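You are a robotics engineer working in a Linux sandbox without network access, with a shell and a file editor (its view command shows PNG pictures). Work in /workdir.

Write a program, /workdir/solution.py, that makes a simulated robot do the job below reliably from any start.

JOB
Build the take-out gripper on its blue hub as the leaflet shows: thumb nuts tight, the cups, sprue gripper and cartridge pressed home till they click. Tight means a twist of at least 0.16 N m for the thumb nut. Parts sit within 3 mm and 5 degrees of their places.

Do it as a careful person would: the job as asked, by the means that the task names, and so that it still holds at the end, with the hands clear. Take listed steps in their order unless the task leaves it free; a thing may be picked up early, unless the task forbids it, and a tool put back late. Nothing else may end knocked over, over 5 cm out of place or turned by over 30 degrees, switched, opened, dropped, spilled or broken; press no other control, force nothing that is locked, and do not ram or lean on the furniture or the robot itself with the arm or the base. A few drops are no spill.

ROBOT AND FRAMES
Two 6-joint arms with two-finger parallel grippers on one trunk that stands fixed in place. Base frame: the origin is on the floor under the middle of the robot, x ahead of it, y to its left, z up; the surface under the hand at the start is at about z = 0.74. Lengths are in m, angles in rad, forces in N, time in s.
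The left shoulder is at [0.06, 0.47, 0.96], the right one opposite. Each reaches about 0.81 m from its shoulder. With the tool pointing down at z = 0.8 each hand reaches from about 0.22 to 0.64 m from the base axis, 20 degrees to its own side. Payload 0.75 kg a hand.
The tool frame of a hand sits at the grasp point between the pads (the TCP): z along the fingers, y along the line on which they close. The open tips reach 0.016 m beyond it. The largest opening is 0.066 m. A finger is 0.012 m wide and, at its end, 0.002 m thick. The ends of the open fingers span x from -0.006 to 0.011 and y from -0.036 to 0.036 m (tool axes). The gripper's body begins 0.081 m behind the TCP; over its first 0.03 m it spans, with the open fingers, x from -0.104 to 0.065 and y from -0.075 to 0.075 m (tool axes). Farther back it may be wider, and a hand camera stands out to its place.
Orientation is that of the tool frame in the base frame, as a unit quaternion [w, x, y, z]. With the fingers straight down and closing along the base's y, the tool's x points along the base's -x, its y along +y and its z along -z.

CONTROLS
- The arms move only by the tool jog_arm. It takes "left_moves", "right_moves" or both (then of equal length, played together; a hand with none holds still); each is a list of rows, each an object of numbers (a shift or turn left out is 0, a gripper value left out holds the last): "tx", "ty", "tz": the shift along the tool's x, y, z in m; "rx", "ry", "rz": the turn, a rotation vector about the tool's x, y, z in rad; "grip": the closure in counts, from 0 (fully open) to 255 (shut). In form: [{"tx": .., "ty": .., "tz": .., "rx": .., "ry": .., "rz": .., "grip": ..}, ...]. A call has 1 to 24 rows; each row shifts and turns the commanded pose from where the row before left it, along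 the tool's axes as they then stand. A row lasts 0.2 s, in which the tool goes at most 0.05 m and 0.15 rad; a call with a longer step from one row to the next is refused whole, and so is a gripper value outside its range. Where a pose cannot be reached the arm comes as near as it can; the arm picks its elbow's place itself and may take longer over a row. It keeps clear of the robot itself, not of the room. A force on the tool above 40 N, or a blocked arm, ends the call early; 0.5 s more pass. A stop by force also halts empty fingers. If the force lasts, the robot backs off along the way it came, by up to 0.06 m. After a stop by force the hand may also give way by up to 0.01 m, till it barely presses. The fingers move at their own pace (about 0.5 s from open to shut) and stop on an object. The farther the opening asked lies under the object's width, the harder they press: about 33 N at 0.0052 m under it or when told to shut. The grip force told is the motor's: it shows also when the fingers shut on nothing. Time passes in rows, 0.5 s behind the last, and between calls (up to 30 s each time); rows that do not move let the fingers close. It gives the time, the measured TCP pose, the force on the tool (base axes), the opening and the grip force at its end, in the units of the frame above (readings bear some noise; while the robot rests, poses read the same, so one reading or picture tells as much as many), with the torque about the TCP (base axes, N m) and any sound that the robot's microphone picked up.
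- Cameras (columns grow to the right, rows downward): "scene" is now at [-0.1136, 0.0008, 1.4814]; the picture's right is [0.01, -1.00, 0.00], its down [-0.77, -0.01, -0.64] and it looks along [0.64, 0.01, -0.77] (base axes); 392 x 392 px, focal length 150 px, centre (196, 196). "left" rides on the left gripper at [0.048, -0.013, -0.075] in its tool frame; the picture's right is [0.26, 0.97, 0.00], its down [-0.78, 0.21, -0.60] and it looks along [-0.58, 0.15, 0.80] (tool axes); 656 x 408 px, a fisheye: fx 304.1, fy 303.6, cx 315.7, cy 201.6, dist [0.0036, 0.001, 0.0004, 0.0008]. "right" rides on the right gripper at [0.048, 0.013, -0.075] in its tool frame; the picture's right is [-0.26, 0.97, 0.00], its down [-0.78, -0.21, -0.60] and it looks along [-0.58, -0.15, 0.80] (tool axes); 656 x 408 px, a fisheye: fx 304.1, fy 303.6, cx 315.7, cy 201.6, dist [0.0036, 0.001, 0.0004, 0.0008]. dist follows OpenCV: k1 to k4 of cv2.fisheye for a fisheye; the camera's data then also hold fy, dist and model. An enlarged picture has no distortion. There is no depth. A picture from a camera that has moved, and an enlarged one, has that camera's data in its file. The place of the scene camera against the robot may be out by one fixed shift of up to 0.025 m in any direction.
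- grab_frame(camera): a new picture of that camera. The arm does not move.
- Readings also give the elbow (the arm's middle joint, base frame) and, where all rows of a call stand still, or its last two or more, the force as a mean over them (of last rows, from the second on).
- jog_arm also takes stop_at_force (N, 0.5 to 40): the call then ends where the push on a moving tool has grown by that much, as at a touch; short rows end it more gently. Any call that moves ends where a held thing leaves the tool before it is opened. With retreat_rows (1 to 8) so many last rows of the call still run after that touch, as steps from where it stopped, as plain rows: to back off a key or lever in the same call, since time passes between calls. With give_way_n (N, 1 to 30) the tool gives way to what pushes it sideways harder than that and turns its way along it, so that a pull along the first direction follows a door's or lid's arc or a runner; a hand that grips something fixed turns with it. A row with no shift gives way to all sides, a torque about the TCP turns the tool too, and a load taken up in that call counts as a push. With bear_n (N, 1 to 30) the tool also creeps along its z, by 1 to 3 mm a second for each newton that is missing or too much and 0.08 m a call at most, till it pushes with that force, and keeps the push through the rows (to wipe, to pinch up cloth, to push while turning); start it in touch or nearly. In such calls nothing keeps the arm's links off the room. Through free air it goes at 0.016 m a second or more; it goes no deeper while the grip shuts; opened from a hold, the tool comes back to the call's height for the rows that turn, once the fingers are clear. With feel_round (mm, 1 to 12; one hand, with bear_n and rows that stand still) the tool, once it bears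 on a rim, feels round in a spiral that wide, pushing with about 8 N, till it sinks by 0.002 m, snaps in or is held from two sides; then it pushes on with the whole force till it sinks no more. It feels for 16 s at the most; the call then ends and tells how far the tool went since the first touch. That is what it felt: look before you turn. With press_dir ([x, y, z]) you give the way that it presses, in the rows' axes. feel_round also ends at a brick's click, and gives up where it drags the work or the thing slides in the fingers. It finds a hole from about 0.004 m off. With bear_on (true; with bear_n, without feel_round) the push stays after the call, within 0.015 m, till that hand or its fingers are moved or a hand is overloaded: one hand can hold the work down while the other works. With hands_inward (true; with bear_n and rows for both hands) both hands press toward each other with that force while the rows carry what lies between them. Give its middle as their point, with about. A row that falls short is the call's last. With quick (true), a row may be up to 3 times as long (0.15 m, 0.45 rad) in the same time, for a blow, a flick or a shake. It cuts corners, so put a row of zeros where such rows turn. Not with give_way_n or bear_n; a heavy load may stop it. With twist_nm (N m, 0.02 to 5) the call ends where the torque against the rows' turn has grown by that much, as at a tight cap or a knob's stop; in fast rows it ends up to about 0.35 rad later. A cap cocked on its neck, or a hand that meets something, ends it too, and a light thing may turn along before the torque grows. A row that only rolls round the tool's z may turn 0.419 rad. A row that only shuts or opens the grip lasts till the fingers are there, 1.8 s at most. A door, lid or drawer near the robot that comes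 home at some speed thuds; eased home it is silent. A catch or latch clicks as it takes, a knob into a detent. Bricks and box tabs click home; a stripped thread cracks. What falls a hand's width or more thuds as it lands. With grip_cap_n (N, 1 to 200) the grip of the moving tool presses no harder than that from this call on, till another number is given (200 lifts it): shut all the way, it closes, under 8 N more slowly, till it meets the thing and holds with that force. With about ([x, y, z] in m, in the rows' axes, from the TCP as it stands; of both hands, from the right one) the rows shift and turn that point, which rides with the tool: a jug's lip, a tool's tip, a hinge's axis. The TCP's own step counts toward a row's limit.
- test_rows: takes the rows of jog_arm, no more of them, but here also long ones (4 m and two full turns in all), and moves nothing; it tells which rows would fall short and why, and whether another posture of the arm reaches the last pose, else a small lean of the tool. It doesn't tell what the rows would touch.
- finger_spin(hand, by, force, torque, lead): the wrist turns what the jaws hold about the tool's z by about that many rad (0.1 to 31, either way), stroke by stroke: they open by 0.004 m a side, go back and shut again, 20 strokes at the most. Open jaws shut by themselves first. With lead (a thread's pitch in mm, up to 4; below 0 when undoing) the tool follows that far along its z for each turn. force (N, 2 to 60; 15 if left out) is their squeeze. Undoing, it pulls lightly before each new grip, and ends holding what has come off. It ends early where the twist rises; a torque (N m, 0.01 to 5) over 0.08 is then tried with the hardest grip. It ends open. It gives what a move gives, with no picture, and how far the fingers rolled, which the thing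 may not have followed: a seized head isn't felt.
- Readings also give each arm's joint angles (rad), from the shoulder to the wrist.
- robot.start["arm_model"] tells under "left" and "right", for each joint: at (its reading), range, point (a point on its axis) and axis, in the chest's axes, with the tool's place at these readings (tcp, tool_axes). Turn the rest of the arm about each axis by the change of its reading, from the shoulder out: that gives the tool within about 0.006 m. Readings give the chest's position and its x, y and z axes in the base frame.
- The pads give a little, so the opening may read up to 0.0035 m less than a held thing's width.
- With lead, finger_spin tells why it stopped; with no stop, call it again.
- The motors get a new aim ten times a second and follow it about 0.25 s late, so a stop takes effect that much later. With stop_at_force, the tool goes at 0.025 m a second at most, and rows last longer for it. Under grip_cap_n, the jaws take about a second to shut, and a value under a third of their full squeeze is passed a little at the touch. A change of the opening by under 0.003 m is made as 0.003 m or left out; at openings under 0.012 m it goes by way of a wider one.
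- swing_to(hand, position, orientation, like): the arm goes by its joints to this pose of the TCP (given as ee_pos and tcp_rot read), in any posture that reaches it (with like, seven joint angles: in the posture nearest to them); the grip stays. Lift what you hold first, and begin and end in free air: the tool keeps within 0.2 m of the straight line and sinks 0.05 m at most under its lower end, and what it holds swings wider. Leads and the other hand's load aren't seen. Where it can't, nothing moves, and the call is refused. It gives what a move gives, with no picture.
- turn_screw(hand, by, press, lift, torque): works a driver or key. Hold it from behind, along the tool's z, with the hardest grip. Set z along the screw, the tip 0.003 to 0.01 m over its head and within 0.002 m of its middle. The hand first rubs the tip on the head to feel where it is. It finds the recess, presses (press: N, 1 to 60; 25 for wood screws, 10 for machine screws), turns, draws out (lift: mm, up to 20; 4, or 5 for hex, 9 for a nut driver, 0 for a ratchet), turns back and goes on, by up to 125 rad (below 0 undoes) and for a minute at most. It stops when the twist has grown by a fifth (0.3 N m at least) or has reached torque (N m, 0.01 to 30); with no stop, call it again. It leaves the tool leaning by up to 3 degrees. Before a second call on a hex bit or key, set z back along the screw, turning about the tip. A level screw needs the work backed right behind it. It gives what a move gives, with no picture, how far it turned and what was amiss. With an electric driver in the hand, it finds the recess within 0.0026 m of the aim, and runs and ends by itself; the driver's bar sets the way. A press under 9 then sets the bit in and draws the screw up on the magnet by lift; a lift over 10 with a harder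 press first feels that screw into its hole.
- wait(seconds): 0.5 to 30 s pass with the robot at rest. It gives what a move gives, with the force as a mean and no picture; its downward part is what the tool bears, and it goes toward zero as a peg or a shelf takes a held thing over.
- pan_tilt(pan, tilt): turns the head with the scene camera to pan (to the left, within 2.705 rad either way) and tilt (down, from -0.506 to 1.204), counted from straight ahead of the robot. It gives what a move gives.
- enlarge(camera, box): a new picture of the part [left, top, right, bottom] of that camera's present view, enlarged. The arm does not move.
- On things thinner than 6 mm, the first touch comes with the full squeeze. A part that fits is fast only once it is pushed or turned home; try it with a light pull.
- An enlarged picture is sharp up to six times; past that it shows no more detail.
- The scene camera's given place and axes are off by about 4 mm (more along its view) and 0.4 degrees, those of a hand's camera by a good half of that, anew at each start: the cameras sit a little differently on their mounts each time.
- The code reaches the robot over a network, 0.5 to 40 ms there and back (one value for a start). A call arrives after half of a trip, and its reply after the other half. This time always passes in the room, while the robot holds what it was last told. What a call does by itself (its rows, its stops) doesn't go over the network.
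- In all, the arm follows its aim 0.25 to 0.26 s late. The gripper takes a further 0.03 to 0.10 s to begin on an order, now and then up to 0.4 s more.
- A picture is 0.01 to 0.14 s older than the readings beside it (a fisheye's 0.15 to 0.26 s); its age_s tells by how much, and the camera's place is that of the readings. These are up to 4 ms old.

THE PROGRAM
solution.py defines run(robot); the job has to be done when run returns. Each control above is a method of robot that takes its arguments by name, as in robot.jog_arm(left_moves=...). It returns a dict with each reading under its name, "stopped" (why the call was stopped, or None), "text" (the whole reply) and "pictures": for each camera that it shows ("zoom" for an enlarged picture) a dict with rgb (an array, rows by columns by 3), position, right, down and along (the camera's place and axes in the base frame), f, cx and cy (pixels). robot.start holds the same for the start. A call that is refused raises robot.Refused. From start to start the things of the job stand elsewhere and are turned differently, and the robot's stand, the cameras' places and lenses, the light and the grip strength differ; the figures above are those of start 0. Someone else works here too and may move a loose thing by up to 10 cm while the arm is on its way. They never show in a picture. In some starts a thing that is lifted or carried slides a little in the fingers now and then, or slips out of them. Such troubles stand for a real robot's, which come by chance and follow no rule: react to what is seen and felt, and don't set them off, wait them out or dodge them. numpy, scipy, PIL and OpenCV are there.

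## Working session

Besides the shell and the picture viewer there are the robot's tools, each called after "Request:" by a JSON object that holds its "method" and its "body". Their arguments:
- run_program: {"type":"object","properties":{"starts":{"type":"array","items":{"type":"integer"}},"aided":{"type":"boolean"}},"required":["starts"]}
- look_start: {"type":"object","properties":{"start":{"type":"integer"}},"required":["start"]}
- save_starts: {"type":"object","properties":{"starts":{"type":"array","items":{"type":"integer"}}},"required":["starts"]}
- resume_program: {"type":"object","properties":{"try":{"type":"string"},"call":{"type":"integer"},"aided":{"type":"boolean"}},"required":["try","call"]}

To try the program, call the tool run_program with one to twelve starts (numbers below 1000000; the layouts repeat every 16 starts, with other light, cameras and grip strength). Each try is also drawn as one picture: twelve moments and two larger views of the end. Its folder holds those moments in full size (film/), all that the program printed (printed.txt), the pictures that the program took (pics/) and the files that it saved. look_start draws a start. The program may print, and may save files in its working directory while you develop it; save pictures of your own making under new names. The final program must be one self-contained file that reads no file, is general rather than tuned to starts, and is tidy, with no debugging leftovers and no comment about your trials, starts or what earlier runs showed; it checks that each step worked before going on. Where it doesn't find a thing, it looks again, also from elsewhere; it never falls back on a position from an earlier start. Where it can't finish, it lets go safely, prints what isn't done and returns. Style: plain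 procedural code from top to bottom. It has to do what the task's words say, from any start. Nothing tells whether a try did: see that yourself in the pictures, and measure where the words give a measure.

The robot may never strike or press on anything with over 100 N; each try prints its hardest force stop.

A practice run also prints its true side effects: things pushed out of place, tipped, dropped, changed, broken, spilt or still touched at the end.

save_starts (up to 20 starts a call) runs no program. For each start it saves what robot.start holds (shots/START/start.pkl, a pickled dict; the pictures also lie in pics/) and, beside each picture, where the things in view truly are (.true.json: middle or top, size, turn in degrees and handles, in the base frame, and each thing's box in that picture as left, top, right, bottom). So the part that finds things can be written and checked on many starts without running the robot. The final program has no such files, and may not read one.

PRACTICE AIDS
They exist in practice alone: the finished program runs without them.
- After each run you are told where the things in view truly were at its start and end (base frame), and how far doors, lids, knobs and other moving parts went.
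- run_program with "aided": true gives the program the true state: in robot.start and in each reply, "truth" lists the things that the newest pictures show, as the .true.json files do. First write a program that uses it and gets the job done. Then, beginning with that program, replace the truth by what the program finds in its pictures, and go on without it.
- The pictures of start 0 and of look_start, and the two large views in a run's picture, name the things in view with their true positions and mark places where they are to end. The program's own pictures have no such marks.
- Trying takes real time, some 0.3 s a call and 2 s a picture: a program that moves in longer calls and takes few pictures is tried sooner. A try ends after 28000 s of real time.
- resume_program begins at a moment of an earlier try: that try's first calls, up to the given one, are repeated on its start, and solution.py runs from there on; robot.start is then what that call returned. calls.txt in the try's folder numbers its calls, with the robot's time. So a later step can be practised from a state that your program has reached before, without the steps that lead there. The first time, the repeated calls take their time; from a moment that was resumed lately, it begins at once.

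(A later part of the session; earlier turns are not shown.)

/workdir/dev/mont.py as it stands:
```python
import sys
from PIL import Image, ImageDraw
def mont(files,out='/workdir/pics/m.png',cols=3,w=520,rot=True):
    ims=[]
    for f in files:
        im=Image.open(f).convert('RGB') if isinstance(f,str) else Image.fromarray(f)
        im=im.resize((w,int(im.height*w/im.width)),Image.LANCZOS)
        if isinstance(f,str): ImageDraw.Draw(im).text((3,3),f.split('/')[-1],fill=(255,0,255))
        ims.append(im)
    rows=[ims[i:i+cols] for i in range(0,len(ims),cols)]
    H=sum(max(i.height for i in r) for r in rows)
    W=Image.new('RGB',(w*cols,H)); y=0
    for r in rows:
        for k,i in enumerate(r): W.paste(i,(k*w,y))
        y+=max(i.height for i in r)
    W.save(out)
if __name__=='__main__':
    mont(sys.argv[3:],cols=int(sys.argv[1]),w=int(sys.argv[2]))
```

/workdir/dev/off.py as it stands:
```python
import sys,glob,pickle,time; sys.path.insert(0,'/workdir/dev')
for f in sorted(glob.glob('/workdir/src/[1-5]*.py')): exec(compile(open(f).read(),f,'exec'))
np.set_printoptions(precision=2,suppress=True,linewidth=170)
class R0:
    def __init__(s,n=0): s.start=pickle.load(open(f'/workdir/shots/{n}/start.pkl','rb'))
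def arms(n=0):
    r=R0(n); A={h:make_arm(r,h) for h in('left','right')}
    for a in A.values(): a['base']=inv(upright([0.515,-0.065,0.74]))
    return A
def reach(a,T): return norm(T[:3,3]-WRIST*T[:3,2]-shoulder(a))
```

```bash
cd /workdir && cat src/45_scene* src/50_handling*
```

```text
# ---------------------------------------------------------------- searching the bench

BENCH = np.array([(x, y, TABLE) for x in (0.21, 0.84) for y in (-0.47, 0.40)])    # where the hands can work, base frame
TILE = 65


def bench_picture(robot):
    """One sharp picture of the bench from the head, pieced together from enlarged ones."""
    whole = robot.grab_frame(camera="scene")["pictures"]["scene"]
    pixels = project(make_view(whole, camera_pose(whole)), BENCH)
    low, high = pixels.min(0).astype(int), pixels.max(0).astype(int)
    zoom = whole["rgb"].shape[1] / TILE
    centre = (np.array([whole["cx"], whole["cy"]]) - low) * zoom
    size = tuple(int(v) for v in (high - low) * zoom)
    rgb = np.zeros(size[::-1] + (3,), np.uint8)
    lefts, tops = (np.linspace(a - 1, b + 1 - TILE, (b - a) // (TILE - 2) + 1).astype(int).tolist() for a, b in zip(low, high))
    for left in lefts:
        for top in tops:
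            tile = robot.enlarge(camera="scene", box=[left, top, left + TILE, top + TILE])["pictures"]["zoom"]
            shift = np.c_[np.eye(2), centre - [tile["cx"], tile["cy"]]]
            cv2.warpAffine(np.asarray(tile["rgb"], np.uint8), shift, size, rgb, borderMode=cv2.BORDER_TRANSPARENT)
    return dict(whole, rgb=rgb, f=tile["f"], cx=centre[0], cy=centre[1])


def nearest_paint(colours):
    return np.argmin([np.sum(((colours - paint) / COLOUR_SPREAD) ** 2, -1) for paint in COLOURS[:WOOD + 1]], axis=0)


def paints_near(view):
    """For each pixel, one bit for each of the plain colours that shows at it or next to it."""
    if "paints" not in view:
        paint = nearest_paint(view["colours"])
        bits = sum(cv2.dilate((paint == k).astype(np.uint16), np.ones((3, 3))) << k for k in range(WOOD + 1))
        view["paints"] = np.pad(bits, 1)
    return view["paints"]


def agreement(view, edges, shifts):
    """For each shift of the edge points: the share of them that have the right colours on both sides."""
    paints = paints_near(view)
    pixels = project(view, edges["points"] + shifts[:, None])
    bit, right = 1 << nearest_paint(COLOURS), True
    for side, own, other in ((-2.5, edges["first"], edges["second"]), (2.5, edges["second"], edges["first"])):
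        at = np.clip(pixels + side * edges["normals"] + 1.5, 0, np.array(paints.shape[::-1]) - 1).astype(int)
        allowed = np.where(np.isin(own, (GROUND, ALU)), ~bit[other], bit[own])     # bare metal mirrors anything
        right = right & (paints[at[..., 1], at[..., 0]] & allowed > 0)
    return right.mean(1)


def likeness(view, shape, T, others):
    """How much of what should show of the shape at that pose does show; little if most of it is hidden."""
    edges, unhidden = (visible_edges(view, [(shape, T)], around, 3) for around in (others, []))
    if len(edges["points"]) < max(10, 0.35 * len(unhidden["points"])):
        return 0.0
    return agreement(view, edges, np.zeros((1, 3)))[0]


def candidates(view, shape, rests, places, count):
    """The poses, out of the rests shifted to the places, at which the shape fits the view best."""
    middle, rated = places.mean(0), []
    for rest in rests:
        holder = [(PARTS_BLOCK, shifted(rest, middle - UP * 0.018))] if rest[2, 3] > 0.015 else []
        edges = visible_edges(view, [(shape, shifted(rest, middle))], holder, 3)
        shifts = places - middle
        for size, keep in ((10, 1500), (120, 60)) if len(edges["points"]) else ():
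            pick = np.linspace(0, len(edges["points"]) - 1, size).astype(int)
            scores = agreement(view, {key: value[pick] for key, value in edges.items()}, shifts)
            best = np.argsort(-scores)[:keep]
            shifts = shifts[best]
        rated += [(score, shifted(rest, middle + shift)) for score, shift in zip(scores[best], shifts) if score > 0.35]
    chosen = []
    for _, T in sorted(rated, key=lambda pair: -pair[0]):
        if len(chosen) < count and all(norm(T[:3, 3] - other[:3, 3]) > 0.012 for other in chosen):
            chosen.append(T)
    return chosen


def grid(corners, step):
    low, high = corners.min(0), corners.max(0)
    return np.array([(x, y, low[2]) for x in np.arange(low[0], high[0], step) for y in np.arange(low[1], high[1], step)])


def all_round(rest, step, span=360, first=0):
    return [upright((0, 0, 0), yaw) @ rest for yaw in np.arange(first, first + span, step) * DEG]


# ---------------------------------------------------------------- things, and ways between them

OVER_ALL = 0.09          # fingertips this high pass over any loose thing


def make_thing(name, T):
    return {"name": name, "shape": SHAPES[name], "pose": T, "fitted": name == "hub"}


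def standing(things, *but):
    return [(thing["shape"], thing["pose"]) for thing in things if not any(thing is other for other in but)]


def loose(things, name):
    return [thing for thing in things if thing["name"] == name and not thing["fitted"]]


def tips_of(tool):
    return (tool @ PINCH)[:3, 3]


def held_pose(arm):
    return tool_pose(arm) @ arm["held"]["grip"]


def raised(arm, tool, height):
    """The tool's pose, lifted if need be till the fingertips are that high."""
    return within_reach(arm, shifted(tool, UP * max(0, height - tips_of(tool)[2])))


def room(points, T, obstacles, enough):
    points = apply(T, points)
    return min(points[:, 2].min(), clearance(points, obstacles, enough))


def gripping(arm):
    """Whether the jaws still bear on what they took; rubber may have folded up between them."""
    held = arm["held"]
    return held is not None and arm["squeeze"] > 5 and 0.45 * held["width"] < arm["width"] < held["width"] + 2.5 * MM


def go(arm, *stops, **options):
    """A move that nothing should stop. Where the load only stirred in the fingers, it goes on."""
    for _ in range(3):
        stopped = move(arm, *stops, **options)
        if not stopped:
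            return
        if "left the tool" not in stopped or not gripping(arm):
            break
        stops = stops[int(np.argmin([norm((stop - tool_pose(arm))[:3, 3]) for stop in stops])):]
    raise Trouble("the %s hand was stopped: %s" % (arm["hand"], stopped))


def travel(arm, goal, things, margin=12 * MM):
    """Go up, across and down to the goal, clear of the things; a load goes no higher than that takes."""
    start, end, held = tool_pose(arm), joints_for(arm, goal), arm["held"]
    if end is None:
        raise Trouble("the %s hand cannot reach where it has to go" % arm["hand"])
    points, obstacles = hand_points(arm["width"]), standing(things, held)
    if held is not None:
        points = np.r_[points, apply(held["grip"], POINTS[held["name"]])]
    first, last = tips_of(start), tips_of(goal)
    count = int(max(norm(last - first) / 0.015, np.abs(end - arm["q"]).max() / 0.1)) + 2
    line = [pose(place, tool_pose(arm, q)[:3, :3]) @ inv(PINCH)
            for place, q in zip(np.linspace(first, last, count), np.linspace(arm["q"], end, count))]
    heights = []
    for T in line:
        lift = max(0.0, OVER_ALL - tips_of(T)[2]) if held is None else 0.0
        while lift < 0.25 and room(points, within_reach(arm, shifted(T, UP * lift)), obstacles, margin) < margin:
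            lift += 0.006
        heights.append(T[2, 3] + lift)
    heights = np.array([max(heights[max(k - 1, 0):k + 2]) for k in range(count)])
    heights = np.minimum(np.maximum.accumulate(heights), np.maximum.accumulate(heights[::-1])[::-1])
    up = [shifted(start, UP * lift) for lift in np.arange(0.015, heights[0] - start[2, 3], 0.015)]
    down = [shifted(goal, UP * lift) for lift in np.arange(0.015, heights[-1] - goal[2, 3], 0.015)][::-1]
    across = [shifted(T, UP * (height - T[2, 3])) for T, height in zip(line, heights)]
    go(arm, *[within_reach(arm, T) for T in up + across + down], goal, speed=0.15)


def beside(arm, x, y, z):
    """The hand pointing down at a place given in the base frame, y counted toward the arm's own side."""
    return arm["base"] @ hand_pose([x, y if arm["hand"] == "left" else -y, z], 0, 0)


def park(arm, things):
    home = beside(arm, *PARKING)
    if norm(tips_of(tool_pose(arm)) - tips_of(home)) > 0.04:
        travel(arm, home, things)


def refit(view, shape, T, others, reach, rise):
    """A standing thing's pose, shifted and turned (and raised by about rise) to fit the view; the share of edges found."""
    foot = pose(T[:3, 3])
    pieces = [(shape, inv(foot) @ T)]
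    spread = [4 * MM, 4 * MM, rise, 0.3 * DEG, 0.3 * DEG, 4 * DEG]
    foot, share, _ = fit(view, pieces, foot, spread, others, reach)
    foot, share, _ = fit(view, pieces, foot, spread, others)
    return upright(foot[:3, 3], yaw_of(foot)) @ pieces[0][1], share


def locate(arm, thing, things, reach=8 * MM):
    """Correct a standing thing's pose from a picture of the hand's camera; False if it isn't there."""
    view = look(arm, corners(standing([thing])))
    others = standing(things, thing) + fingers(arm, tool_pose(arm))
    T, share = refit(view, thing["shape"], thing["pose"], others, reach, 1 * MM)
    debug(view, [(thing["shape"], T)], others, "locate %s %.2f %s" % (thing["name"], share, mmdeg(inv(thing["pose"]) @ T)))  # DBG
    if share > 0.5:
        thing["pose"] = T
    return share > 0.5


def measure_grip(arm, things):
    """Correct the held thing's pose in the hand; False if the camera doesn't make it out."""
    held, tool = arm["held"], tool_pose(arm)
    if arm["width"] < held["width"] - 6 * MM:                     # squashed out of its shape
        return False
    others = standing(things, held) + fingers(arm, tool)
    view = look(arm, corners([(held["shape"], held_pose(arm))]), 15)
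    pinch, pieces = tool @ PINCH, [(held["shape"], inv(PINCH) @ held["grip"])]
    spread = np.array([2 * MM, 0.7 * MM, 2 * MM, 1.5 * DEG, 4 * DEG, 1.5 * DEG])
    T, share, _ = fit(view, pieces, pinch, spread, others, 5 * MM)
    T, share, _ = fit(view, pieces, T, spread, others)
    log("     free", "%.2f" % share, mmdeg(inv(pinch) @ T))  # DBG
    too_small_to_tell = held["name"] in ("thumb nut", "suction cup") and norm(pose_step(inv(pinch) @ T)[3:]) < 3 * DEG
    if too_small_to_tell:
        T, share, _ = fit(view, pieces, pose(T[:3, 3], pinch[:3, :3]), spread * [1, 1, 1, 0.001, 0.001, 0.001], others)
    debug(view, [(held["shape"], T @ pieces[0][1])], others, "grip %s %.2f %s" % (held["name"], share, mmdeg(inv(pinch) @ T)))  # DBG
    if share > 0.55:
        held["grip"] = inv(tool) @ T @ pieces[0][1]
    return share > 0.55
```

```bash
cd /workdir && cat src/52_survey* src/55_plan*
```

```text
# ---------------------------------------------------------------- finding the things

# For each thing: how many there are, and the ways in which it may stand.
KINDS = {"leaflet": (1, all_round(np.eye(4), 2, 40, -20)),
         "peg board": (1, all_round(np.eye(4), 4, 90)),
         "parts block": (1, all_round(np.eye(4), 4, 180, -90)),
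         "cup rail": (2, all_round(np.eye(4), 4, 180, -90)),
         "thumb nut": (2, [np.eye(4)]),
         "suction cup": (4, [pose(UP * 0.010)]),
         "sprue gripper": (1, all_round(pose(UP * 0.018), 10, 180, -90)),
         "vacuum cartridge": (1, [pose(UP * 0.018)])}
PARKING = (0.28, 0.40, 1.0)
LOOKOUTS = [("left", (0.30, 0.10, 1.0)), ("right", (0.30, 0.15, 1.0)), ("left", (0.45, 0.20, 0.98)), ("right", (0.45, 0.25, 0.98))]
# Where each hand looks at the hub from: the fingertips' place, heading and tilt.
HUB_LOOKS = {"left": [((-0.07, 0.08, 0.15), -45, 10), ((-0.14, 0.04, 0.15), -25, 25),
                      ((0.0, 0.10, 0.16), -85, 35), ((-0.14, 0.10, 0.13), -35, 30)],
             "right": [((-0.05, -0.05, 0.16), 45, 10), ((-0.12, -0.01, 0.14), 0, 10), ((-0.042, 0, 0.13), 90, 5),
                       ((0.042, 0, 0.13), 90, 30), ((0.042, 0, 0.125), 40, 24), ((0.06, 0.03, 0.135), 30, 35),
                       ((0.0, 0, 0.13), 0, 20), ((-0.04, -0.04, 0.14), 45, 5)]}


def bench_view(head, arms, things, lookout):
    """A view of the bench, from the head or from a hand at a lookout, and what of the hands is in its way."""
    for arm in arms.values():
        park(arm, things)
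    if lookout is None:
        picture = bench_picture(head["robot"])
        hands = [piece for arm in arms.values() for piece in fingers(arm, tool_pose(arm)) + [(PALM, tool_pose(arm))]]
        return make_view(picture, head["base"] @ camera_pose(picture), colour_cast(picture)), hands
    arm = arms[lookout[0]]
    travel(arm, within_reach(arm, beside(arm, *lookout[1])), things)
    return look(arm, tips_of(tool_pose(arm))[None], 500), fingers(arm, tool_pose(arm))


def bench_places(head):
    return grid(apply(head["base"], BENCH) * [1, 1, 0], 3 * MM)


def find_hub(head, arms):
    """Make the hub's frame the world's."""
    for lookout in [None, None] + LOOKOUTS:
        view, hands = bench_view(head, arms, [], lookout)
        for guess in candidates(view, HUB, all_round(np.eye(4), 3, 90, -45), bench_places(head), 2):
            spread = [0.01, 0.01, 0.012, 0.4 * DEG, 0.4 * DEG, 3 * DEG]
            hub, share, _ = fit(view, [(HUB, np.eye(4))], guess, spread, hands, 6 * MM)
            debug(view, [(HUB, hub)], hands, "find hub %.2f %s" % (share, mmdeg(hub)))  # DBG
            if share > 0.7:
                head["base"] = inv(hub) @ head["base"]
                for arm in arms.values():
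                    arm["base"] = inv(upright(hub[:3, 3] * [1, 1, 0], yaw_of(hub))) @ arm["base"]
                return make_thing("hub", np.eye(4))
    raise Trouble("the hub was not found")


def spot(view, places, things, hands):
    """Add to the things those that are missing from them and show in the view at one of the places."""
    for name, (count, rests) in KINDS.items():
        shape, missing = SHAPES[name], count - sum(thing["name"] == name for thing in things)
        others, rated = standing(things) + hands, []
        for T in candidates(view, shape, rests, places, 6 + 3 * missing) if missing else []:
            if likeness(view, shape, T, others) > 0.35:
                T = refit(view, shape, T, others, 4 * MM, 0.01 * MM)[0]
                rated.append((likeness(view, shape, T, others), T))
        for score, T in sorted(rated, key=lambda pair: -pair[0]):
            apart = clearance(apply(T, [solid["middle"] for solid in shape if solid["low"][2] >= 0]), standing(things)) > 0
            if score > 0.62 and apart and missing:
                log("  found", name, "%.2f" % score, mmdeg(T))  # DBG
                things.append(make_thing(name, T))
                missing -= 1


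def survey(head, arms, things, wanted):
    """Bring the things up to date, and look from elsewhere too till a loose part of the wanted name is among them."""
    for lookout in [None] + LOOKOUTS:
        view, hands = bench_view(head, arms, things, lookout)
        for thing in [thing for thing in things if lookout is None and not thing["fitted"]]:
            others = standing(things, thing) + hands
            thing["pose"] = refit(view, thing["shape"], thing["pose"], others, 4 * MM, 0.01 * MM)[0]
            if likeness(view, thing["shape"], thing["pose"], others) < 0.8:
                log("  lost", thing["name"], "%.2f" % likeness(view, thing["shape"], thing["pose"], others), mmdeg(thing["pose"]))  # DBG
                things[:] = [other for other in things if other is not thing]
        spot(view, bench_places(head), things, hands)
        debug(view, standing(things), hands, "survey %d" % len(things))  # DBG
        if loose(things, wanted):
            return
    raise Trouble("no loose %s was found" % wanted)


def get_ready(head, arms, things):
    """Find the hub and the parts, and let each hand learn where it truly is."""
    for arm in arms.values():
        swing(arm, joints_for(arm, beside(arm, *PARKING), arm["q"]))
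    head["robot"].pan_tilt(pan=0.0, tilt=0.85)
    things.append(find_hub(head, arms))
    survey(head, arms, things, "cup rail")
    for hand, arm in arms.items():
        set_jaws(arm, OPEN)
        for x, y in ((0.28, 0.30), (0.32, 0.22), (0.26, 0.14), (0.36, 0.30)):
            travel(arm, beside(arm, x, y, TABLE + 0.2), things)
            if calibrate_camera(arm):
                break
        else:
            raise Trouble("the %s camera does not make out its fingers" % hand)
        for place, heading, tilt in HUB_LOOKS[hand]:
            go(arm, within_reach(arm, hand_pose(place, heading * DEG, tilt * DEG)), speed=0.2)
            sight_hub(arm, standing(things, things[0]))
        log(hand, "map", arm["map"] * 1000)  # DBG
        if len(arm["sightings"]) < len(HUB_LOOKS[hand]) / 2:
            raise Trouble("the %s camera does not make out the hub" % hand)
        park(arm, things)


# ---------------------------------------------------------------- choosing how to hold a part

ANY = np.arange(-180, 180, 10) * DEG
HALF = np.array([0, np.pi])
# A hold: the part's point that comes between the fingertips, its width there, and the hand's possible headings to it.
HOLDS = {"cup rail": [((0, 0, 0.0125), 0.020, HALF + np.pi / 2)],
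         "thumb nut": [((0, 0, 0.0095), 0.0236, ANY)],
         "suction cup": [((0, 0, 0.017), 0.030, ANY)],
         "sprue gripper": [((0, 0, 0.046), 0.020, HALF)],
         "vacuum cartridge": [((0, 0, 0.032), 0.016, ANY)]}
STEM_HOLDS = [((0, side * STEM, 0.050), 0.015, ANY) for side in (-1, 1)]
# For entering a seat, in mm: how far above it a part begins to enter, how far its end lies under its origin,
# how deep it has to go to be surely in, and how far off the middle it still slides in.
ENTRY = {"cup rail": (31.7, 0, 3, 1), "thumb nut": (11.7, 0, 3, 1), "suction cup": (6.8, 0, 1.7, 1),
         "sprue gripper": (11.5, 11.5, 2.2, 0.5), "vacuum cartridge": (12, 12, 3, 0.7)}
TILTS = np.arange(0, 56, 3) * DEG
TAKE_GAP = 0.012
LEAVE_GAP = 0.006
HOVER = 0.025
ROOMY = 8 * MM


def merit(arm, T, width, obstacles, rise):
    """How good a pose is to work in: its clearance, less something for a twisted wrist. -1 if it is out of reach."""
    to_wrist = T[:3, 3] + UP * rise - WRIST * T[:3, 2] - shoulder(arm)
    aside = abs(wrap(heading_of(T) - np.arctan2(to_wrist[1], to_wrist[0])))
    q = joints_for(arm, T) if norm(to_wrist) < REACH and aside < 95 * DEG else None
    if q is None or q[4] < 0.4 or play(arm, q) < 0.08:
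        return -1.0
    points = apply(T, hand_points(width))
    clear = min(points[:, 2].min() + 4 * MM, clearance(points, obstacles, ROOMY))
    return clear - (abs(q[3]) + 0.5 * aside + 10 * max(0, 0.6 - q[4])) * MM


def plan_carry(arm, thing, starts, goals, holds, things, rise):
    """The best way to take the thing at one of the starts and to have it at one of the goals, or rise above it."""
    obstacles, known, best = standing(things, thing), {}, {"merit": -1.0, "clear": -1.0}
    ways = [(point, width, heading) for point, width, headings in holds for heading in headings]

    def best_of(poses, hold, width, rise):
        rated = []
        for T in poses:
            key = (*np.round((T @ hold)[:3].ravel(), 4), width)
            if key not in known:
                known[key] = merit(arm, T @ hold, width, obstacles, rise)
            rated.append(known[key])
        return max(rated), poses[int(np.argmax(rated))]

    for tilt in TILTS:
        for point, width, heading in ways if ROOMY - 4 * MM * tilt > best["merit"] else []:
            hold = hand_pose(point, heading, tilt)
            leaving, goal = best_of(goals, hold, width + LEAVE_GAP, rise)
            if leaving > -1 and 0.7 * leaving + 0.3 * ROOMY - 4 * MM * tilt > best["merit"]:
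                taking, start = best_of(starts, hold, width + TAKE_GAP, HOVER)
                value = 0.7 * min(taking, leaving) + 0.3 * max(taking, leaving) - 4 * MM * tilt
                if taking > -1 and value > best["merit"]:
                    best = {"merit": value, "clear": min(taking, leaving), "arm": arm, "thing": thing,
                            "start": start, "goal": goal, "hold": hold, "width": width}
    return best


def turned(name, T):
    """The poses that are as good as T for a part of that name."""
    return [T @ upright((0, 0, 0), turn) for turn in (ANY if HOLDS[name][0][2] is ANY else HALF)]


def free_spots(arms, thing, things):
    """Poses on the bare table that both hands can reach."""
    middle = (shoulder(arms["left"]) + shoulder(arms["right"])) / 2 * [1, 1, 0]
    yaws = [0] if HOLDS[thing["name"]][0][2] is ANY else np.arange(-20, 41, 10) * DEG
    spots = [upright(middle + [x, y, 0], yaw) for x in (0.24, 0.27, 0.30) for y in (-0.05, -0.02, 0.01, 0.04) for yaw in yaws]
    return [T for T in spots if clearance(apply(T, POINTS[thing["name"]]), standing(things, thing), 0.02) >= 0.02]


def plan_part(arms, things, parts, seat):
    """The next carry for one of the parts: to the seat, or first to where the right hand can take it well."""
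    name = parts[0]["name"]
    right, goals, rise, options = arms["right"], turned(name, seat), ENTRY[name][0] * MM + 0.010, []
    for thing in parts:
        direct = plan_carry(right, thing, [thing["pose"]], goals, HOLDS[name], things, rise)
        options.append((direct["merit"] + 3 * MM, dict(direct, to_seat=True)))
        spots = free_spots(arms, thing, things) if name in ("cup rail", "thumb nut") else []
        second = plan_carry(right, thing, spots, goals, HOLDS[name], things, rise) if spots else direct
        for arm in arms.values() if second["merit"] > direct["merit"] + 3 * MM else []:
            holds = HOLDS[name] + (STEM_HOLDS if name == "cup rail" else [])
            first = plan_carry(arm, thing, [thing["pose"]], turned(name, second["start"]), holds, things, HOVER)
            value = 0.7 * min(first["merit"], second["merit"]) + 0.3 * max(first["merit"], second["merit"])
            options.append((value, dict(first, to_seat=False)))
    plan = max(options, key=lambda option: option[0])[1]
    log("plan", name, [(round(v * 1000, 1), p["to_seat"]) for v, p in options], sh(plan))  # DBG
    if plan["clear"] < -4 * MM:
        raise Trouble("there is no way to take a %s" % name)
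    return plan


def plan_strokes(arm, place, width, obstacles):
    """The tilt and the two headings between which the hand can turn a nut at that place the farthest."""
    best, headings = (-1.0, 0.0, 0.0, 0.0), np.arange(-50, 136, 5) * DEG
    for tilt in np.arange(0, 31, 1.5) * DEG:
        merits = np.array([merit(arm, hand_pose(place, heading, tilt), width, obstacles, 0) for heading in headings])
        for first in range(len(headings)):
            for last in range(first + 3, min(first + 19, len(headings))):
                value = (last - first) * 0.25 * MM + min(merits[first:last + 1].min(), 3 * MM) * 1.5 - 4 * MM * tilt
                best = max(best, (value, tilt, headings[last], headings[first]))
    return best[1:]
```

```bash
cd /workdir && cat src/58_job* && cat dev/mk.sh dev/rec.py dev/rp.py
```

```text
# ---------------------------------------------------------------- taking and putting down

def take(plan, things):
    """Check from above that the part is still there, grip it and lift it."""
    arm, thing, hold = plan["arm"], plan["thing"], plan["hold"]
    set_jaws(arm, plan["width"] + TAKE_GAP)
    T = thing["pose"] @ hold
    back = np.clip((OVER_ALL - tips_of(T)[2]) / -T[2, 2], HOVER, 0.13)
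    travel(arm, raised(arm, T @ pose([0, 0, -back]), OVER_ALL), things)
    if not locate(arm, thing, things):
        raise Trouble("the %s is not where it was" % thing["name"])
    travel(arm, within_reach(arm, shifted(thing["pose"] @ hold, UP * HOVER)), things)
    if not locate(arm, thing, things):
        raise Trouble("the %s is not where it was" % thing["name"])
    T = thing["pose"] @ hold
    go(arm, shifted(T, UP * 0.015), T, speed=0.05)
    settle(arm, T, 1.0 * MM)
    set_jaws(arm, 0)
    log("closed", arm["width"], arm["squeeze"], (tool_pose(arm) - T)[:3, 3] * 1000, arm["force"])  # DBG
    thing["grip"] = inv(tool_pose(arm)) @ thing["pose"]
    thing["grip"][1, 3] -= apply(thing["grip"], tips_of(hold))[1]
    thing["origin"], thing["width"], arm["held"] = thing["pose"], plan["width"], thing
    if not gripping(arm):
        raise Trouble("the fingers missed the %s" % thing["name"])
    go(arm, within_reach(arm, shifted(tool_pose(arm), UP * 0.02)), speed=0.04)
    log("lifted", arm["width"], arm["squeeze"], arm["force"])  # DBG
    check_grip(arm, things)


def check_grip(arm, things):
    if not gripping(arm):
        raise Trouble("the %s has left the fingers" % arm["held"]["name"])
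    measure_grip(arm, things)


def withdraw(arm):
    """Stop pushing, open the fingers a little and rise."""
    swing(arm, arm["q"])
    set_jaws(arm, max(arm["width"], arm["held"]["width"] - 2 * MM if gripping(arm) else 0) + LEAVE_GAP + 2 * MM)
    arm["held"] = None
    above = within_reach(arm, shifted(tool_pose(arm), UP * HOVER))
    if move(arm, above, speed=0.06):
        go(arm, above, speed=0.06)


def put_down(arm, goal, things):
    thing = arm["held"]
    travel(arm, within_reach(arm, shifted(goal @ inv(thing["grip"]), UP * 0.015)), things)
    measure_grip(arm, things)
    T = goal @ inv(thing["grip"])
    go(arm, shifted(T, UP * 0.008), shifted(T, UP * -0.003), speed=0.03, free=False)
    log("down", mmdeg(inv(goal) @ held_pose(arm)), arm["force"])  # DBG
    thing["pose"] = shifted(goal, (held_pose(arm) - goal)[:3, 3] * [1, 1, 0])
    withdraw(arm)


def free_hands(arms, things):
    """After a trouble: set back what a hand still holds, and take the hands out of the way."""
    for arm in arms.values():
        try:
            if gripping(arm) and arm["held"]["origin"] is not None:
                put_down(arm, arm["held"]["origin"], things)
        except (Trouble, arm["robot"].Refused) as trouble:
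            print("While setting it back: %s." % trouble)
        if arm["held"] is not None or arm["squeeze"] > 5:
            withdraw(arm)
        park(arm, things)


# ---------------------------------------------------------------- seating the parts

FIRM = 33                # N; more than any of the push fits takes
TIGHT = 0.2              # N m
NUT_WIDTH = 0.0236


def lean_on(arm, T, force):
    """Aim at T, pushing down with about that force on what is in the way."""
    q = reaching(arm, T, arm["q"])
    sinking = np.linalg.solve(forward(arm, q)[1], [0, 0, -1, 0, 0, 0])
    if send(arm, [q - lag(arm, q, np.sign(sinking) * (np.abs(sinking) > 0.4), -UP * force)], rests=2):
        raise Trouble("the %s hand could not push on" % arm["hand"])


def height_over(arm, goal):
    return held_pose(arm)[2, 3] - goal[2, 3]


def enter(plan, things):
    """Lower the held part till it has entered its seat; returns how far off the goal it found that.

    Where the part lands on the rim, the mouth is less likely to be; each try goes to the likeliest spot left."""
    arm, thing, goal = plan["arm"], plan["thing"], plan["goal"]
    entry, tenon, inside, capture = np.array(ENTRY[thing["name"]]) * MM
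    mouth = goal[:3, 3] + UP * (entry - tenon)
    spots = np.array([(x, y, 0) for x in np.arange(-15, 16) for y in np.arange(-15, 16)]) * 0.2 * MM
    catches = np.exp(-(np.linalg.norm(spots[:, None] - spots, axis=2) / capture) ** 4)
    odds = 1 / (1 + np.sum((spots - PRIOR.get(thing["name"], 0)) ** 2, 1) / MM ** 2) ** 3
    travel(arm, within_reach(arm, shifted(goal @ inv(thing["grip"]), UP * (entry + 0.012))), things)
    check_grip(arm, things)
    for _ in range(24):
        spot = spots[np.argmax(catches @ odds)]
        spot = explore(spot, thing)  # DBG
        glide(arm, reaching(arm, shifted(goal, spot + UP * (entry + 0.005)) @ inv(thing["grip"]), arm["q"]))
        check_grip(arm, things)
        end = apply(thing["grip"], -UP * tenon)
        steer(arm, end, mouth + spot, 0.3 * capture)
        depth = -1.0
        log("  hover", (apply(tool_pose(arm), end) - mouth) * 1000, mmdeg(inv(goal) @ held_pose(arm))[3:])  # DBG
        for beyond in (1, 4, 7, 10):
            sink(arm, end, mouth, beyond * MM)
            landed = apply(tool_pose(arm), end) - mouth
            stalled, depth = -landed[2] < min(depth + 0.3 * MM, inside / 2), -landed[2]
            log("     sunk", landed * 1000, arm["force"])  # DBG
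            if depth > inside or (stalled and depth > -1.5 * MM):
                break
        log("  tried", thing["name"], spot * 1000, "landed", landed * 1000, depth > inside)  # DBG
        if depth > inside and norm(landed[:2]) < 5 * MM:
            return landed * [1, 1, 0]
        odds *= 1 - 0.7 * np.exp(-(np.linalg.norm(spots - landed * [1, 1, 0], axis=1) / capture) ** 4)
        sink(arm, end, mouth, -5 * MM)
    raise Trouble("the %s would not enter its seat" % thing["name"])


PRIOR = {"sprue gripper": np.array([0.1, -0.4, 0]) * MM, "vacuum cartridge": np.array([0.6, -0.6, 0]) * MM}


def lower_rail(arm, goal):
    """Slide the rail down its stud till it lies between the hub's ribs."""
    home = goal @ inv(arm["held"]["grip"])
    go(arm, shifted(home, UP * 0.008), speed=0.02, free=False)
    go(arm, shifted(home, UP * -0.003), speed=0.02, free=False)
    for turn in (0, 2, -2, 4, -4, 0):
        log("  rail", mmdeg(inv(goal) @ held_pose(arm)), arm["force"])  # DBG
        if height_over(arm, goal) < 1.5 * MM:
            return
        lean_on(arm, goal @ upright(UP * -0.002, turn * DEG) @ inv(arm["held"]["grip"]), 10)


def press(arm, home):
    """Push straight down, harder and harder, till there is a click; home is the tool's pose with the part seated."""
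    for force in range(8, 61, 4):
        if "snap" in arm["heard"] or arm["force"][2] > FIRM or tool_pose(arm)[2, 3] < home[2, 3] - 4 * MM:
            break
        lean_on(arm, home, force)
        log("     press", force, (tool_pose(arm) - home)[:3, 3] * 1000, arm["force"], arm["width"])  # DBG


def press_from_above(arm, part, seat, things):
    """Press a part that stands in its seat home with the fingertips."""
    width, height = TOPS[part["name"]]
    top = [((0, 0, height + 2 * MM), width - LEAVE_GAP, HOLDS[part["name"]][0][2])]
    plan = plan_carry(arm, part, turned(part["name"], seat), turned(part["name"], seat), top, things, HOVER)
    if plan["clear"] < -4 * MM:
        raise Trouble("there is no way to press the %s" % part["name"])
    home = shifted(plan["goal"] @ plan["hold"], UP * -4 * MM)
    set_jaws(arm, width)
    travel(arm, within_reach(arm, shifted(home, UP * HOVER)), things)
    go(arm, shifted(home, UP * 0.015), home, speed=0.015, free=False)
    press(arm, home)
    go(arm, within_reach(arm, shifted(home, UP * HOVER)), speed=0.05)


def shows_in_seat(arm, part, seat, things):
    """Whether the hand's camera, from one side or another, sees the part right down in its seat."""
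    for heading in np.array([30, 0, 60]) * DEG:
        travel(arm, within_reach(arm, hand_pose([*seat[:2, 3], 0.17], heading, 20 * DEG)), things)
        view = look(arm, corners([(part["shape"], seat)]))
        others = standing(things, part) + fingers(arm, tool_pose(arm))
        T, share = refit(view, part["shape"], seat, others, 6 * MM, 3 * MM)
        debug(view, [(part["shape"], T)], others, "seat %s %.2f %s" % (part["name"], share, mmdeg(inv(seat) @ T)))  # DBG
        if share > 0.5 and np.abs(T - seat)[:3, 3].max() < 2.5 * MM and abs(wrap(yaw_of(T) - yaw_of(seat))) < 4 * DEG:
            return True
    return False


def arc(arm, centre, first, last, tilt, rise=0.0, pace=7 * DEG, **options):
    """Turn the hand about the upright line through centre, rising by so much half way."""
    shares = np.linspace(0, 1, int(abs(last - first) / pace) + 2)[1:]
    stops = [hand_pose(centre + UP * rise * np.sin(np.pi * s), first + s * (last - first), tilt) for s in shares]
    return move(arm, *stops, speed=0.1, **options)


def tighten(arm, nut, seat, things):
    """Run the nut down, stroke by stroke, till it stops several strokes in a row, each a harder one."""
    centre = seat[:3, 3] + UP * 0.0115
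    tilt, first, last = plan_strokes(arm, centre, NUT_WIDTH, standing(things, nut))
    log("strokes", tilt / DEG, first / DEG, last / DEG)  # DBG
    set_jaws(arm, NUT_WIDTH + LEAVE_GAP)
    start = hand_pose(centre, first, tilt)
    travel(arm, within_reach(arm, shifted(start, UP * 0.02)), things)
    go(arm, start, speed=0.05)
    stops, turns = 0, 0.0
    while turns < 10:
        set_jaws(arm, 0)
        if arm["width"] < NUT_WIDTH - 5 * MM:
            raise Trouble("the fingers missed the thumb nut on its stud")
        stopped = arc(arm, centre - UP * MM, first, last, tilt, pace=(3 if stops else 7) * DEG,
                      free=False, rests=0, twist_nm=TIGHT + 0.04 * min(stops, 2))
        log("  stroke", stops, tips_of(tool_pose(arm)) * 1000, "h %.1f" % (heading_of(tool_pose(arm)) / DEG), arm["force"], arm["torque"], arm["width"], arm["squeeze"], "%.2f" % turns)  # DBG
        stops = stops + 1 if "torque" in str(stopped) or arm["torque"][2] > TIGHT + 0.05 else 0
        turns += max(first - heading_of(tool_pose(arm)), 10 * DEG) / (2 * np.pi)
        set_jaws(arm, NUT_WIDTH + LEAVE_GAP)
        arc(arm, centre, heading_of(tool_pose(arm)), first, tilt, 0.007 if tilt > 5 * DEG else 0, rests=0)
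        if stops >= np.interp(turns, (5, 6, 7, 8), (5, 4, 3, 1)):             # the thread is about six turns long
            go(arm, within_reach(arm, shifted(start, UP * HOVER)), speed=0.06)
            return
    raise Trouble("the thumb nut did not come tight")


# For pressing with the fingertips: their opening, and the height of the part's top.
TOPS = {"suction cup": (0.022, 0.025), "sprue gripper": (0.013, 0.056), "vacuum cartridge": (0.0, 0.038)}


def fit_part(head, arms, things, name, seat):
    """Bring a part of that name to its seat and make it fast there, starting afresh after any trouble."""
    arm = arms["right"]
    arm["heard"] = ""
    for _ in range(10):
        try:
            survey(head, arms, things, name)
            entered = [part for part in loose(things, name) if norm((part["pose"] - seat)[:3, 3]) < 0.012]
            part, goal = (entered + [None])[0], seat
            if part is None or (name == "cup rail" and not shows_in_seat(arm, part, seat, things)):
                plan = plan_part(arms, things, entered or loose(things, name), seat)
                part, goal = plan["thing"], plan["goal"]
                take(plan, things)
                if not plan["to_seat"]:
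                    put_down(plan["arm"], goal, things)
                    continue
                part["pose"], arm["heard"] = goal, ""
                found = enter(plan, things)
                part["origin"] = None
                if name == "cup rail":
                    lower_rail(arm, goal)
                elif name in TOPS:
                    set_jaws(arm, 0)
                    press(arm, shifted(goal, found) @ inv(part["grip"]))
                withdraw(arm)
            if name == "thumb nut":
                tighten(arm, part, goal, things)
            elif name in TOPS and "snap" not in arm["heard"]:
                press_from_above(arm, part, goal, things)
                if "snap" not in arm["heard"]:
                    raise Trouble("the %s did not click" % name)
            if not shows_in_seat(arm, part, goal, things):
                raise Trouble("the %s does not show in its seat" % name)
            part["pose"], part["fitted"] = goal, True
            return
        except (Trouble, arm["robot"].Refused) as trouble:
            print("Trying again: %s." % trouble)
            free_hands(arms, things)
    raise Trouble("the %s could not be fitted" % name)


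# The leaflet's steps in their order, with each part's place on the hub.
STEPS = ([("cup rail", (x, 0, 0.066)) for x in (0.042, -0.042)]
         + [("thumb nut", (x, 0, 0.086)) for x in (0.042, -0.042)]
         + [("suction cup", (x, y, 0.1225)) for x in (0.042, -0.042) for y in (STEM, -STEM)]
         + [("sprue gripper", (0, 0, 0.066)), ("vacuum cartridge", (0.0909, 0, 0.066))])


def run(robot):
    arms = {hand: make_arm(robot, hand) for hand in ("left", "right")}
    head, things, steps = {"robot": robot, "base": pose(UP * -TABLE)}, [], list(STEPS)
    try:
        get_ready(head, arms, things)
        while steps:
            checkpoint(len(STEPS) - len(steps), head, arms, things)  # DBG
            name, place = steps[0]
            fit_part(head, arms, things, name, pose(place))
            steps.pop(0)
    except (Trouble, robot.Refused) as trouble:
        print("Stopped: %s. Not done: %s." % (trouble, ", ".join(name for name, _ in steps)))
    try:
        free_hands(arms, things)
    except (Trouble, robot.Refused) as trouble:
        print("The hands are not clear: %s." % trouble)
    if not steps:
        print("The take-out gripper is built.")
#!/bin/bash
# dev build with logging; optional extra file appended
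cd /workdir; cat $(ls src/[1-5]*.py) dev/rec.py $1 > solution.py; python3 -c "import solution"

import pickle,time,traceback
np.set_printoptions(precision=2,suppress=True,linewidth=170)
LOG=[]; NOTES=[]; T0=time.time(); LAST={}
class Rec:
    def __init__(s,robot): s._r=robot; s.start=robot.start; s.Refused=robot.Refused
    def __getattr__(s,n):
        def f(**k):
            try: r=getattr(s._r,n)(**k)
            except s.Refused as e: log('   REFUSED',n,e); raise
            LOG.append((n,k,{a:(b if a!='pictures' else {c:{x:y for x,y in p.items() if x!='rgb'} for c,p in b.items()}) for a,b in r.items()}))
            if r['stopped']: log('   [%d] %s stopped: %s'%(len(LOG),n,r['stopped']))
            if r.get('heard'): log('   [%d] heard %s'%(len(LOG),r['heard']))
            return r
        return f
_look=look
def look(arm,*a,**k):
    v=_look(arm,*a,**k); LOG[-1][2]['pictures']['zoom'].update(T=v['T'],mount=arm['mount'].copy(),width=arm['width'],call=len(LOG),cast=arm['cast'],held=arm['held'] and (arm['held']['name'],held_pose(arm))); return v
def dump(): pickle.dump(LOG,open('log.pkl','wb'))
def mmdeg(T): return np.round(pose_step(T)*[1000,1000,1000,57.3,57.3,57.3],2)
def debug(view,things,others,text):
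    log('  [%d] %s'%(len(LOG),text))
    im=(255*(view['rgb']/255)**0.7).astype(np.uint8)
    e=visible_edges(view,list(things),list(others),4)
    if len(e['pixels']):
        o,c=find_edges(view,e,3)
        for p,a,b in zip(e['pixels'],o,c):
            cv2.circle(im,tuple(int(v) for v in np.round(p*8)),8,(0,255,0) if abs(a)<1.5 and b>0.15 else (255,0,255),-1,cv2.LINE_AA,3)
    cv2.putText(im,'%d '%len(LOG)+text[:32],(4,22),0,0.8,(255,255,0),2)
    cv2.imwrite('d%04d_%s.jpg'%(len(LOG),text.split()[0]),im[...,::-1])
    if text.startswith('survey'): pickle.dump({k:(x.astype(np.uint8) if k=='rgb' else x) for k,x in view.items() if k not in('colours','paints')},open('v%04d.pkl'%len(LOG),'wb'))
import builtins
def log(*a):
    with open('dbg.txt','a') as f: builtins.print(*a,file=f)
def print(*a): log('SAY [%d]'%len(LOG),*a); builtins.print('[%d]'%len(LOG),*a)
def checkpoint(k,head,A,things):
    st=({k:v for k,v in head.items() if k!='robot'},{h:{k:v for k,v in a.items() if k not in('robot',)} for h,a in A.items()},things)
    pickle.dump(st,open('ck_%s.pkl'%k,'wb')); log('CHECKPOINT',k,len(LOG),LOG and LOG[-1][2].get('clock'),'real %.0f cpu %.0f'%(time.time()-T0,time.process_time())); dump()
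def sh(p): 
    if p['merit']<-0.5: return 'none'
    a,b=p['start']@p['hold'],p['goal']@p['hold']
    return '%s m%.1f c%.1f y%.0f t%.0f h%.0f>%.0f start %s goal %s'%(p['arm']['hand'],p['merit']*1000,p['clear']*1000,tips_of(p['hold'])[1]*1000,180-lean_of(a)/DEG,heading_of(a)/DEG,heading_of(b)/DEG,p['start'][:2,3],p['goal'][:3,3])
_run=run
def run(robot):
    try: _run(Rec(robot)); log('END',len(LOG),'real %.0f cpu %.0f'%(time.time()-T0,time.process_time()))
    except Exception: log(traceback.format_exc()); raise
    finally: dump()
def explore(spot,thing): return spot
# offline replay of a run's pictures
exec(open('/workdir/dev/off.py').read())
from PIL import Image
import re,os
def log(*a): pass
def mmdeg(T): return np.round(pose_step(T)*[1000,1000,1000,57.3,57.3,57.3],2)
_L={}
def LOG(run):
    if run not in _L: _L[run]=pickle.load(open(f'/workdir/runs/{run}/log.pkl','rb'))
    return _L[run]
_Z={}
def zfile(run,call):
    if run not in _Z:
        fs=sorted(glob.glob(f'/workdir/runs/{run}/pics/*_zoom.png'),key=lambda f:int(os.path.basename(f).split('_')[0]))
        _Z[run]=dict(zip([i+1 for i,e in enumerate(LOG(run)) if e[0]=='enlarge'],fs))
    return _Z[run].get(call)
def zoom(run,call):
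    z=dict(LOG(run)[call-1][2]['pictures']['zoom']); z['rgb']=np.array(Image.open(zfile(run,call)).convert('RGB')); return z
def view_of(run,call):
    z=zoom(run,call); v=make_view(z,z['T'],z['cast']); v.update(tool=z['T']@inv(z['mount']),width=z['width'],held=z['held'],mount=z['mount']); return v
def ck(run,k):
    head,A,things=pickle.load(open(f'/workdir/runs/{run}/ck_{k}.pkl','rb'))
    for t in things: t['shape']=SHAPES[t['name']]
    return head,A,things
def has(run,call): return zfile(run,call) is not None
def lines(run,pat,step=None):
    t=open(f'/workdir/runs/{run}/dbg.txt').read()
    if step is not None:
        if 'CHECKPOINT %d '%step not in t: return []
        t=t.split('CHECKPOINT %d '%step)[1].split('CHECKPOINT')[0]
    return [(int(m.group(1)),l) for l in t.split('\n') for m in [re.match(r'\s*\[(\d+)\] '+pat,l)] if m]
def draw(view,things,others=(),text=''):
    im=(255*(view['rgb']/255)**0.7).astype(np.uint8).copy()
    e=visible_edges(view,list(things),list(others),4)
    if len(e['pixels']):
        o,c=find_edges(view,e,3)
        for p,a,b in zip(e['pixels'],o,c):
            cv2.circle(im,tuple(int(v) for v in np.round(p*8)),8,(0,255,0) if abs(a)<1.5 and b>0.15 else (255,0,255),-1,cv2.LINE_AA,3)
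    cv2.putText(im,text[:40],(4,22),0,0.7,(255,255,0),2)
    return im
from mont import mont
RUNS=[os.path.basename(d) for d in sorted(glob.glob('/workdir/runs/02[56]_start*'))]
```

```bash
cd /workdir && ls runs | tr '\n' ' ' && cat dev/off.py dev/t46.py dev/t43.py dev/t42.py dev/t37.py && nproc && free -g && df -h . | tail -1
```

```text
002_start1 003_start0 004_start0 005_start0 005_start1 005_start2 005_start3 006_start0 007_start0 008_start0 009_start0 010_start0 011_start0 012_start0 013_start0 014_start0 015_start0 016_start0 017_start0 018_start0 019_start0 019_start1 019_start2 019_start3 020_start0 021_start0 022_start0 022_start1 023_start16 023_start17 023_start18 023_start19 023_start20 023_start21 023_start22 023_start23 024_start24 024_start25 024_start26 024_start27 024_start28 024_start29 024_start30 024_start31 025_start0 025_start1 025_start2 025_start3 026_start10 026_start11 026_start12 026_start13 026_start14 026_start15 026_start4 026_start5 026_start6 026_start7 026_start8 026_start9 027_start10 027_start11 027_start12 027_start14 027_start32 027_start33 027_start34 027_start5 027_start6 027_start7 027_start8 027_start9 028_start14 028_start33 029_start10 029_start11 029_start12 029_start14 029_start34 029_start35 029_start36 029_start41 029_start45 029_start5 029_start6 029_start7 030_start14 030_start33 import sys,glob,pickle,time; sys.path.insert(0,'/workdir/dev')
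for f in sorted(glob.glob('/workdir/src/[1-5]*.py')): exec(compile(open(f).read(),f,'exec'))
np.set_printoptions(precision=2,suppress=True,linewidth=170)
class R0:
    def __init__(s,n=0): s.start=pickle.load(open(f'/workdir/shots/{n}/start.pkl','rb'))
def arms(n=0):
    r=R0(n); A={h:make_arm(r,h) for h in('left','right')}
    for a in A.values(): a['base']=inv(upright([0.515,-0.065,0.74]))
    return A
def reach(a,T): return norm(T[:3,3]-WRIST*T[:3,2]-shoulder(a))
exec(open('/workdir/dev/rp.py').read())
def squashed(shape,s): return [solid(o['stuff'],o['corners']/MM*s) for o in shape]
cases=[('026_start6',663),('026_start6',687),('026_start7',773)]
for r in ('027_start33','027_start9'):
    cases+=[(r,c) for c,l in lines(r,'grip suction')[:1]]
ims=[]
for run,call in cases:
    v=view_of(run,call); tool=v['tool']; H=v['held'][1]; w=v['width']
    others=[(FINGERS[s],tool@pose([0,s*w/2,0])) for s in(-1,1)]
    y=H[:3,:3].T@tool[:3,1]; H=H@upright((0,0,0),np.arctan2(-y[0],y[1]))
    pinch=tool@PINCH; R=[]
    for sy in (w+0.001)/0.03*np.array([0.95,1.0,1.06]):
      for sx in (1.0,1.08,1.16,1.24):
        for sz in (1.0,1.08,1.16,1.24):
            S=squashed(CUP,[sx,sy,sz]); pieces=[(S,inv(pinch)@H)]
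            sp=np.array([3*MM,0.7*MM,3*MM,1.5*DEG,4*DEG,1.5*DEG])
            T,sh,_=fit(v,pieces,pinch,sp,others,5*MM); T,sh,_=fit(v,pieces,T,sp,others); R.append((sh,sx,sy,sz,T,pieces))
    R.sort(key=lambda r:-r[0])
    print(run,call,'w %.1f'%(w*1000))
    for r in R[:4]: print('   %.2f sx %.2f sy %.2f sz %.2f'%r[:4],mmdeg(inv(H)@r[4]@r[5][0][1]))
    r=R[0]; ims.append(cv2.resize(draw(v,[(r[5][0][0],r[4]@r[5][0][1])],others),(400,400)))
Image.fromarray(np.hstack(ims)).save('/tmp/a.png')
import re,glob,sys
import numpy as np
def nums(s): return [float(v) for v in re.findall(r'-?\d+\.\d*',s)]
for step in map(int,sys.argv[2:]):
  print('STEP',step)
  for d in sorted(glob.glob(sys.argv[1])):
    t=open(d+'/dbg.txt').read()
    if 'CHECKPOINT %d'%step not in t: continue
    t=t.split('CHECKPOINT %d'%step)[1].split('CHECKPOINT')[0]
    out=[];ns=0;sunk=[]
    for l in t.split('\n'):
        if ' steer ' in l: ns+=1
        elif ' sunk ' in l: sunk.append(nums(l))
        elif l.startswith('  tried'):
            v=nums(l); out.append('%s(%.1f,%.1f|%.1f,%.1f,%.1f s%d k%d)'%('OK' if 'True' in l else 'x',v[0],v[1],v[3],v[4],v[5],ns-1,len(sunk))); ns=0;sunk=[]
        elif l.startswith('AGAIN'): out.append('//')
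        elif l.startswith('SAY') and 'no loose' not in l: out.append('SAY')
    print(d[9:].ljust(8),' '.join(out))
import re,glob,sys
import numpy as np
np.set_printoptions(precision=1,suppress=True,linewidth=200)
def nums(s): return [float(v) for v in re.findall(r'-?\d+\.\d*',s)]
for d in sorted(glob.glob(sys.argv[1])):
  t0=open(d+'/dbg.txt').read(); out=[]
  for step in (2,3):
    if 'CHECKPOINT %d'%step not in t0: continue
    t=t0.split('CHECKPOINT %d'%step)[1].split('CHECKPOINT')[0]
    z=np.array([nums(l)[2] for l in t.split('\n') if l.startswith('  stroke')])
    if len(z): out.append('%d z %s'%(len(z),np.percentile(z,[0,20,50,80,100])))
  cups=[l for k in (4,5,6,7) if 'CHECKPOINT %d'%k in t0 for l in t0.split('CHECKPOINT %d'%k)[1].split('CHECKPOINT')[0].split('\n') if l.startswith('closed') or l.startswith('lifted')]
  print(d[5:].ljust(12),*out,' '.join('%s%.1f/%.0f'%('' if l[0]=='c' else '>',nums(l)[0]*1000,nums(l)[1]) for l in cups))
import re,glob,sys
def nums(s): return [float(v) for v in re.findall(r'-?\d+\.\d*',s)]
for d in sorted(glob.glob(sys.argv[1])):
  for step in (2,3):
    t=open(d+'/dbg.txt').read()
    if 'CHECKPOINT %d'%step not in t: continue
    t=t.split('CHECKPOINT %d'%step)[1].split('CHECKPOINT')[0]
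    out=[];st=False;free=[]
    for l in t.split('\n'):
        if l.startswith('strokes'): out.append('[%.0f %.0f..%.0f]'%tuple(nums(l)))
        elif 'stopped' in l: st=True
        elif l.startswith('  stroke'):
            v=nums(l)
            if st or v[9]>0.25 or int(l.split()[1]):
                if free: out.append('%dfree(max%.2f)'%(len(free),max(free))); free=[]
                out.append('%s%.0f:%.2f'%('S' if st else 't',v[3],v[9]))
            else: free.append(v[9])
            st=False
        elif ' seat ' in l: out.append('z%.1f'%nums(l.split('[')[-1])[2])
        elif 'SAY' in l: out.append('SAY')
    print(d[9:].ljust(8),step,' '.join(out))
2
               total        used        free      shared  buff/cache   available
Mem:               3           0           3           0           0           3
Swap:              0           0           0
/dev/vda        252G  8.7G   73G  11% /
```

```bash
cd /workdir && grep -v "glide" runs/029_start0/dbg.txt | cut -c1-190 | awk '!/stroke [0-9]/' | head -260
```

```text
grep: runs/029_start0/dbg.txt: No such file or directory
```

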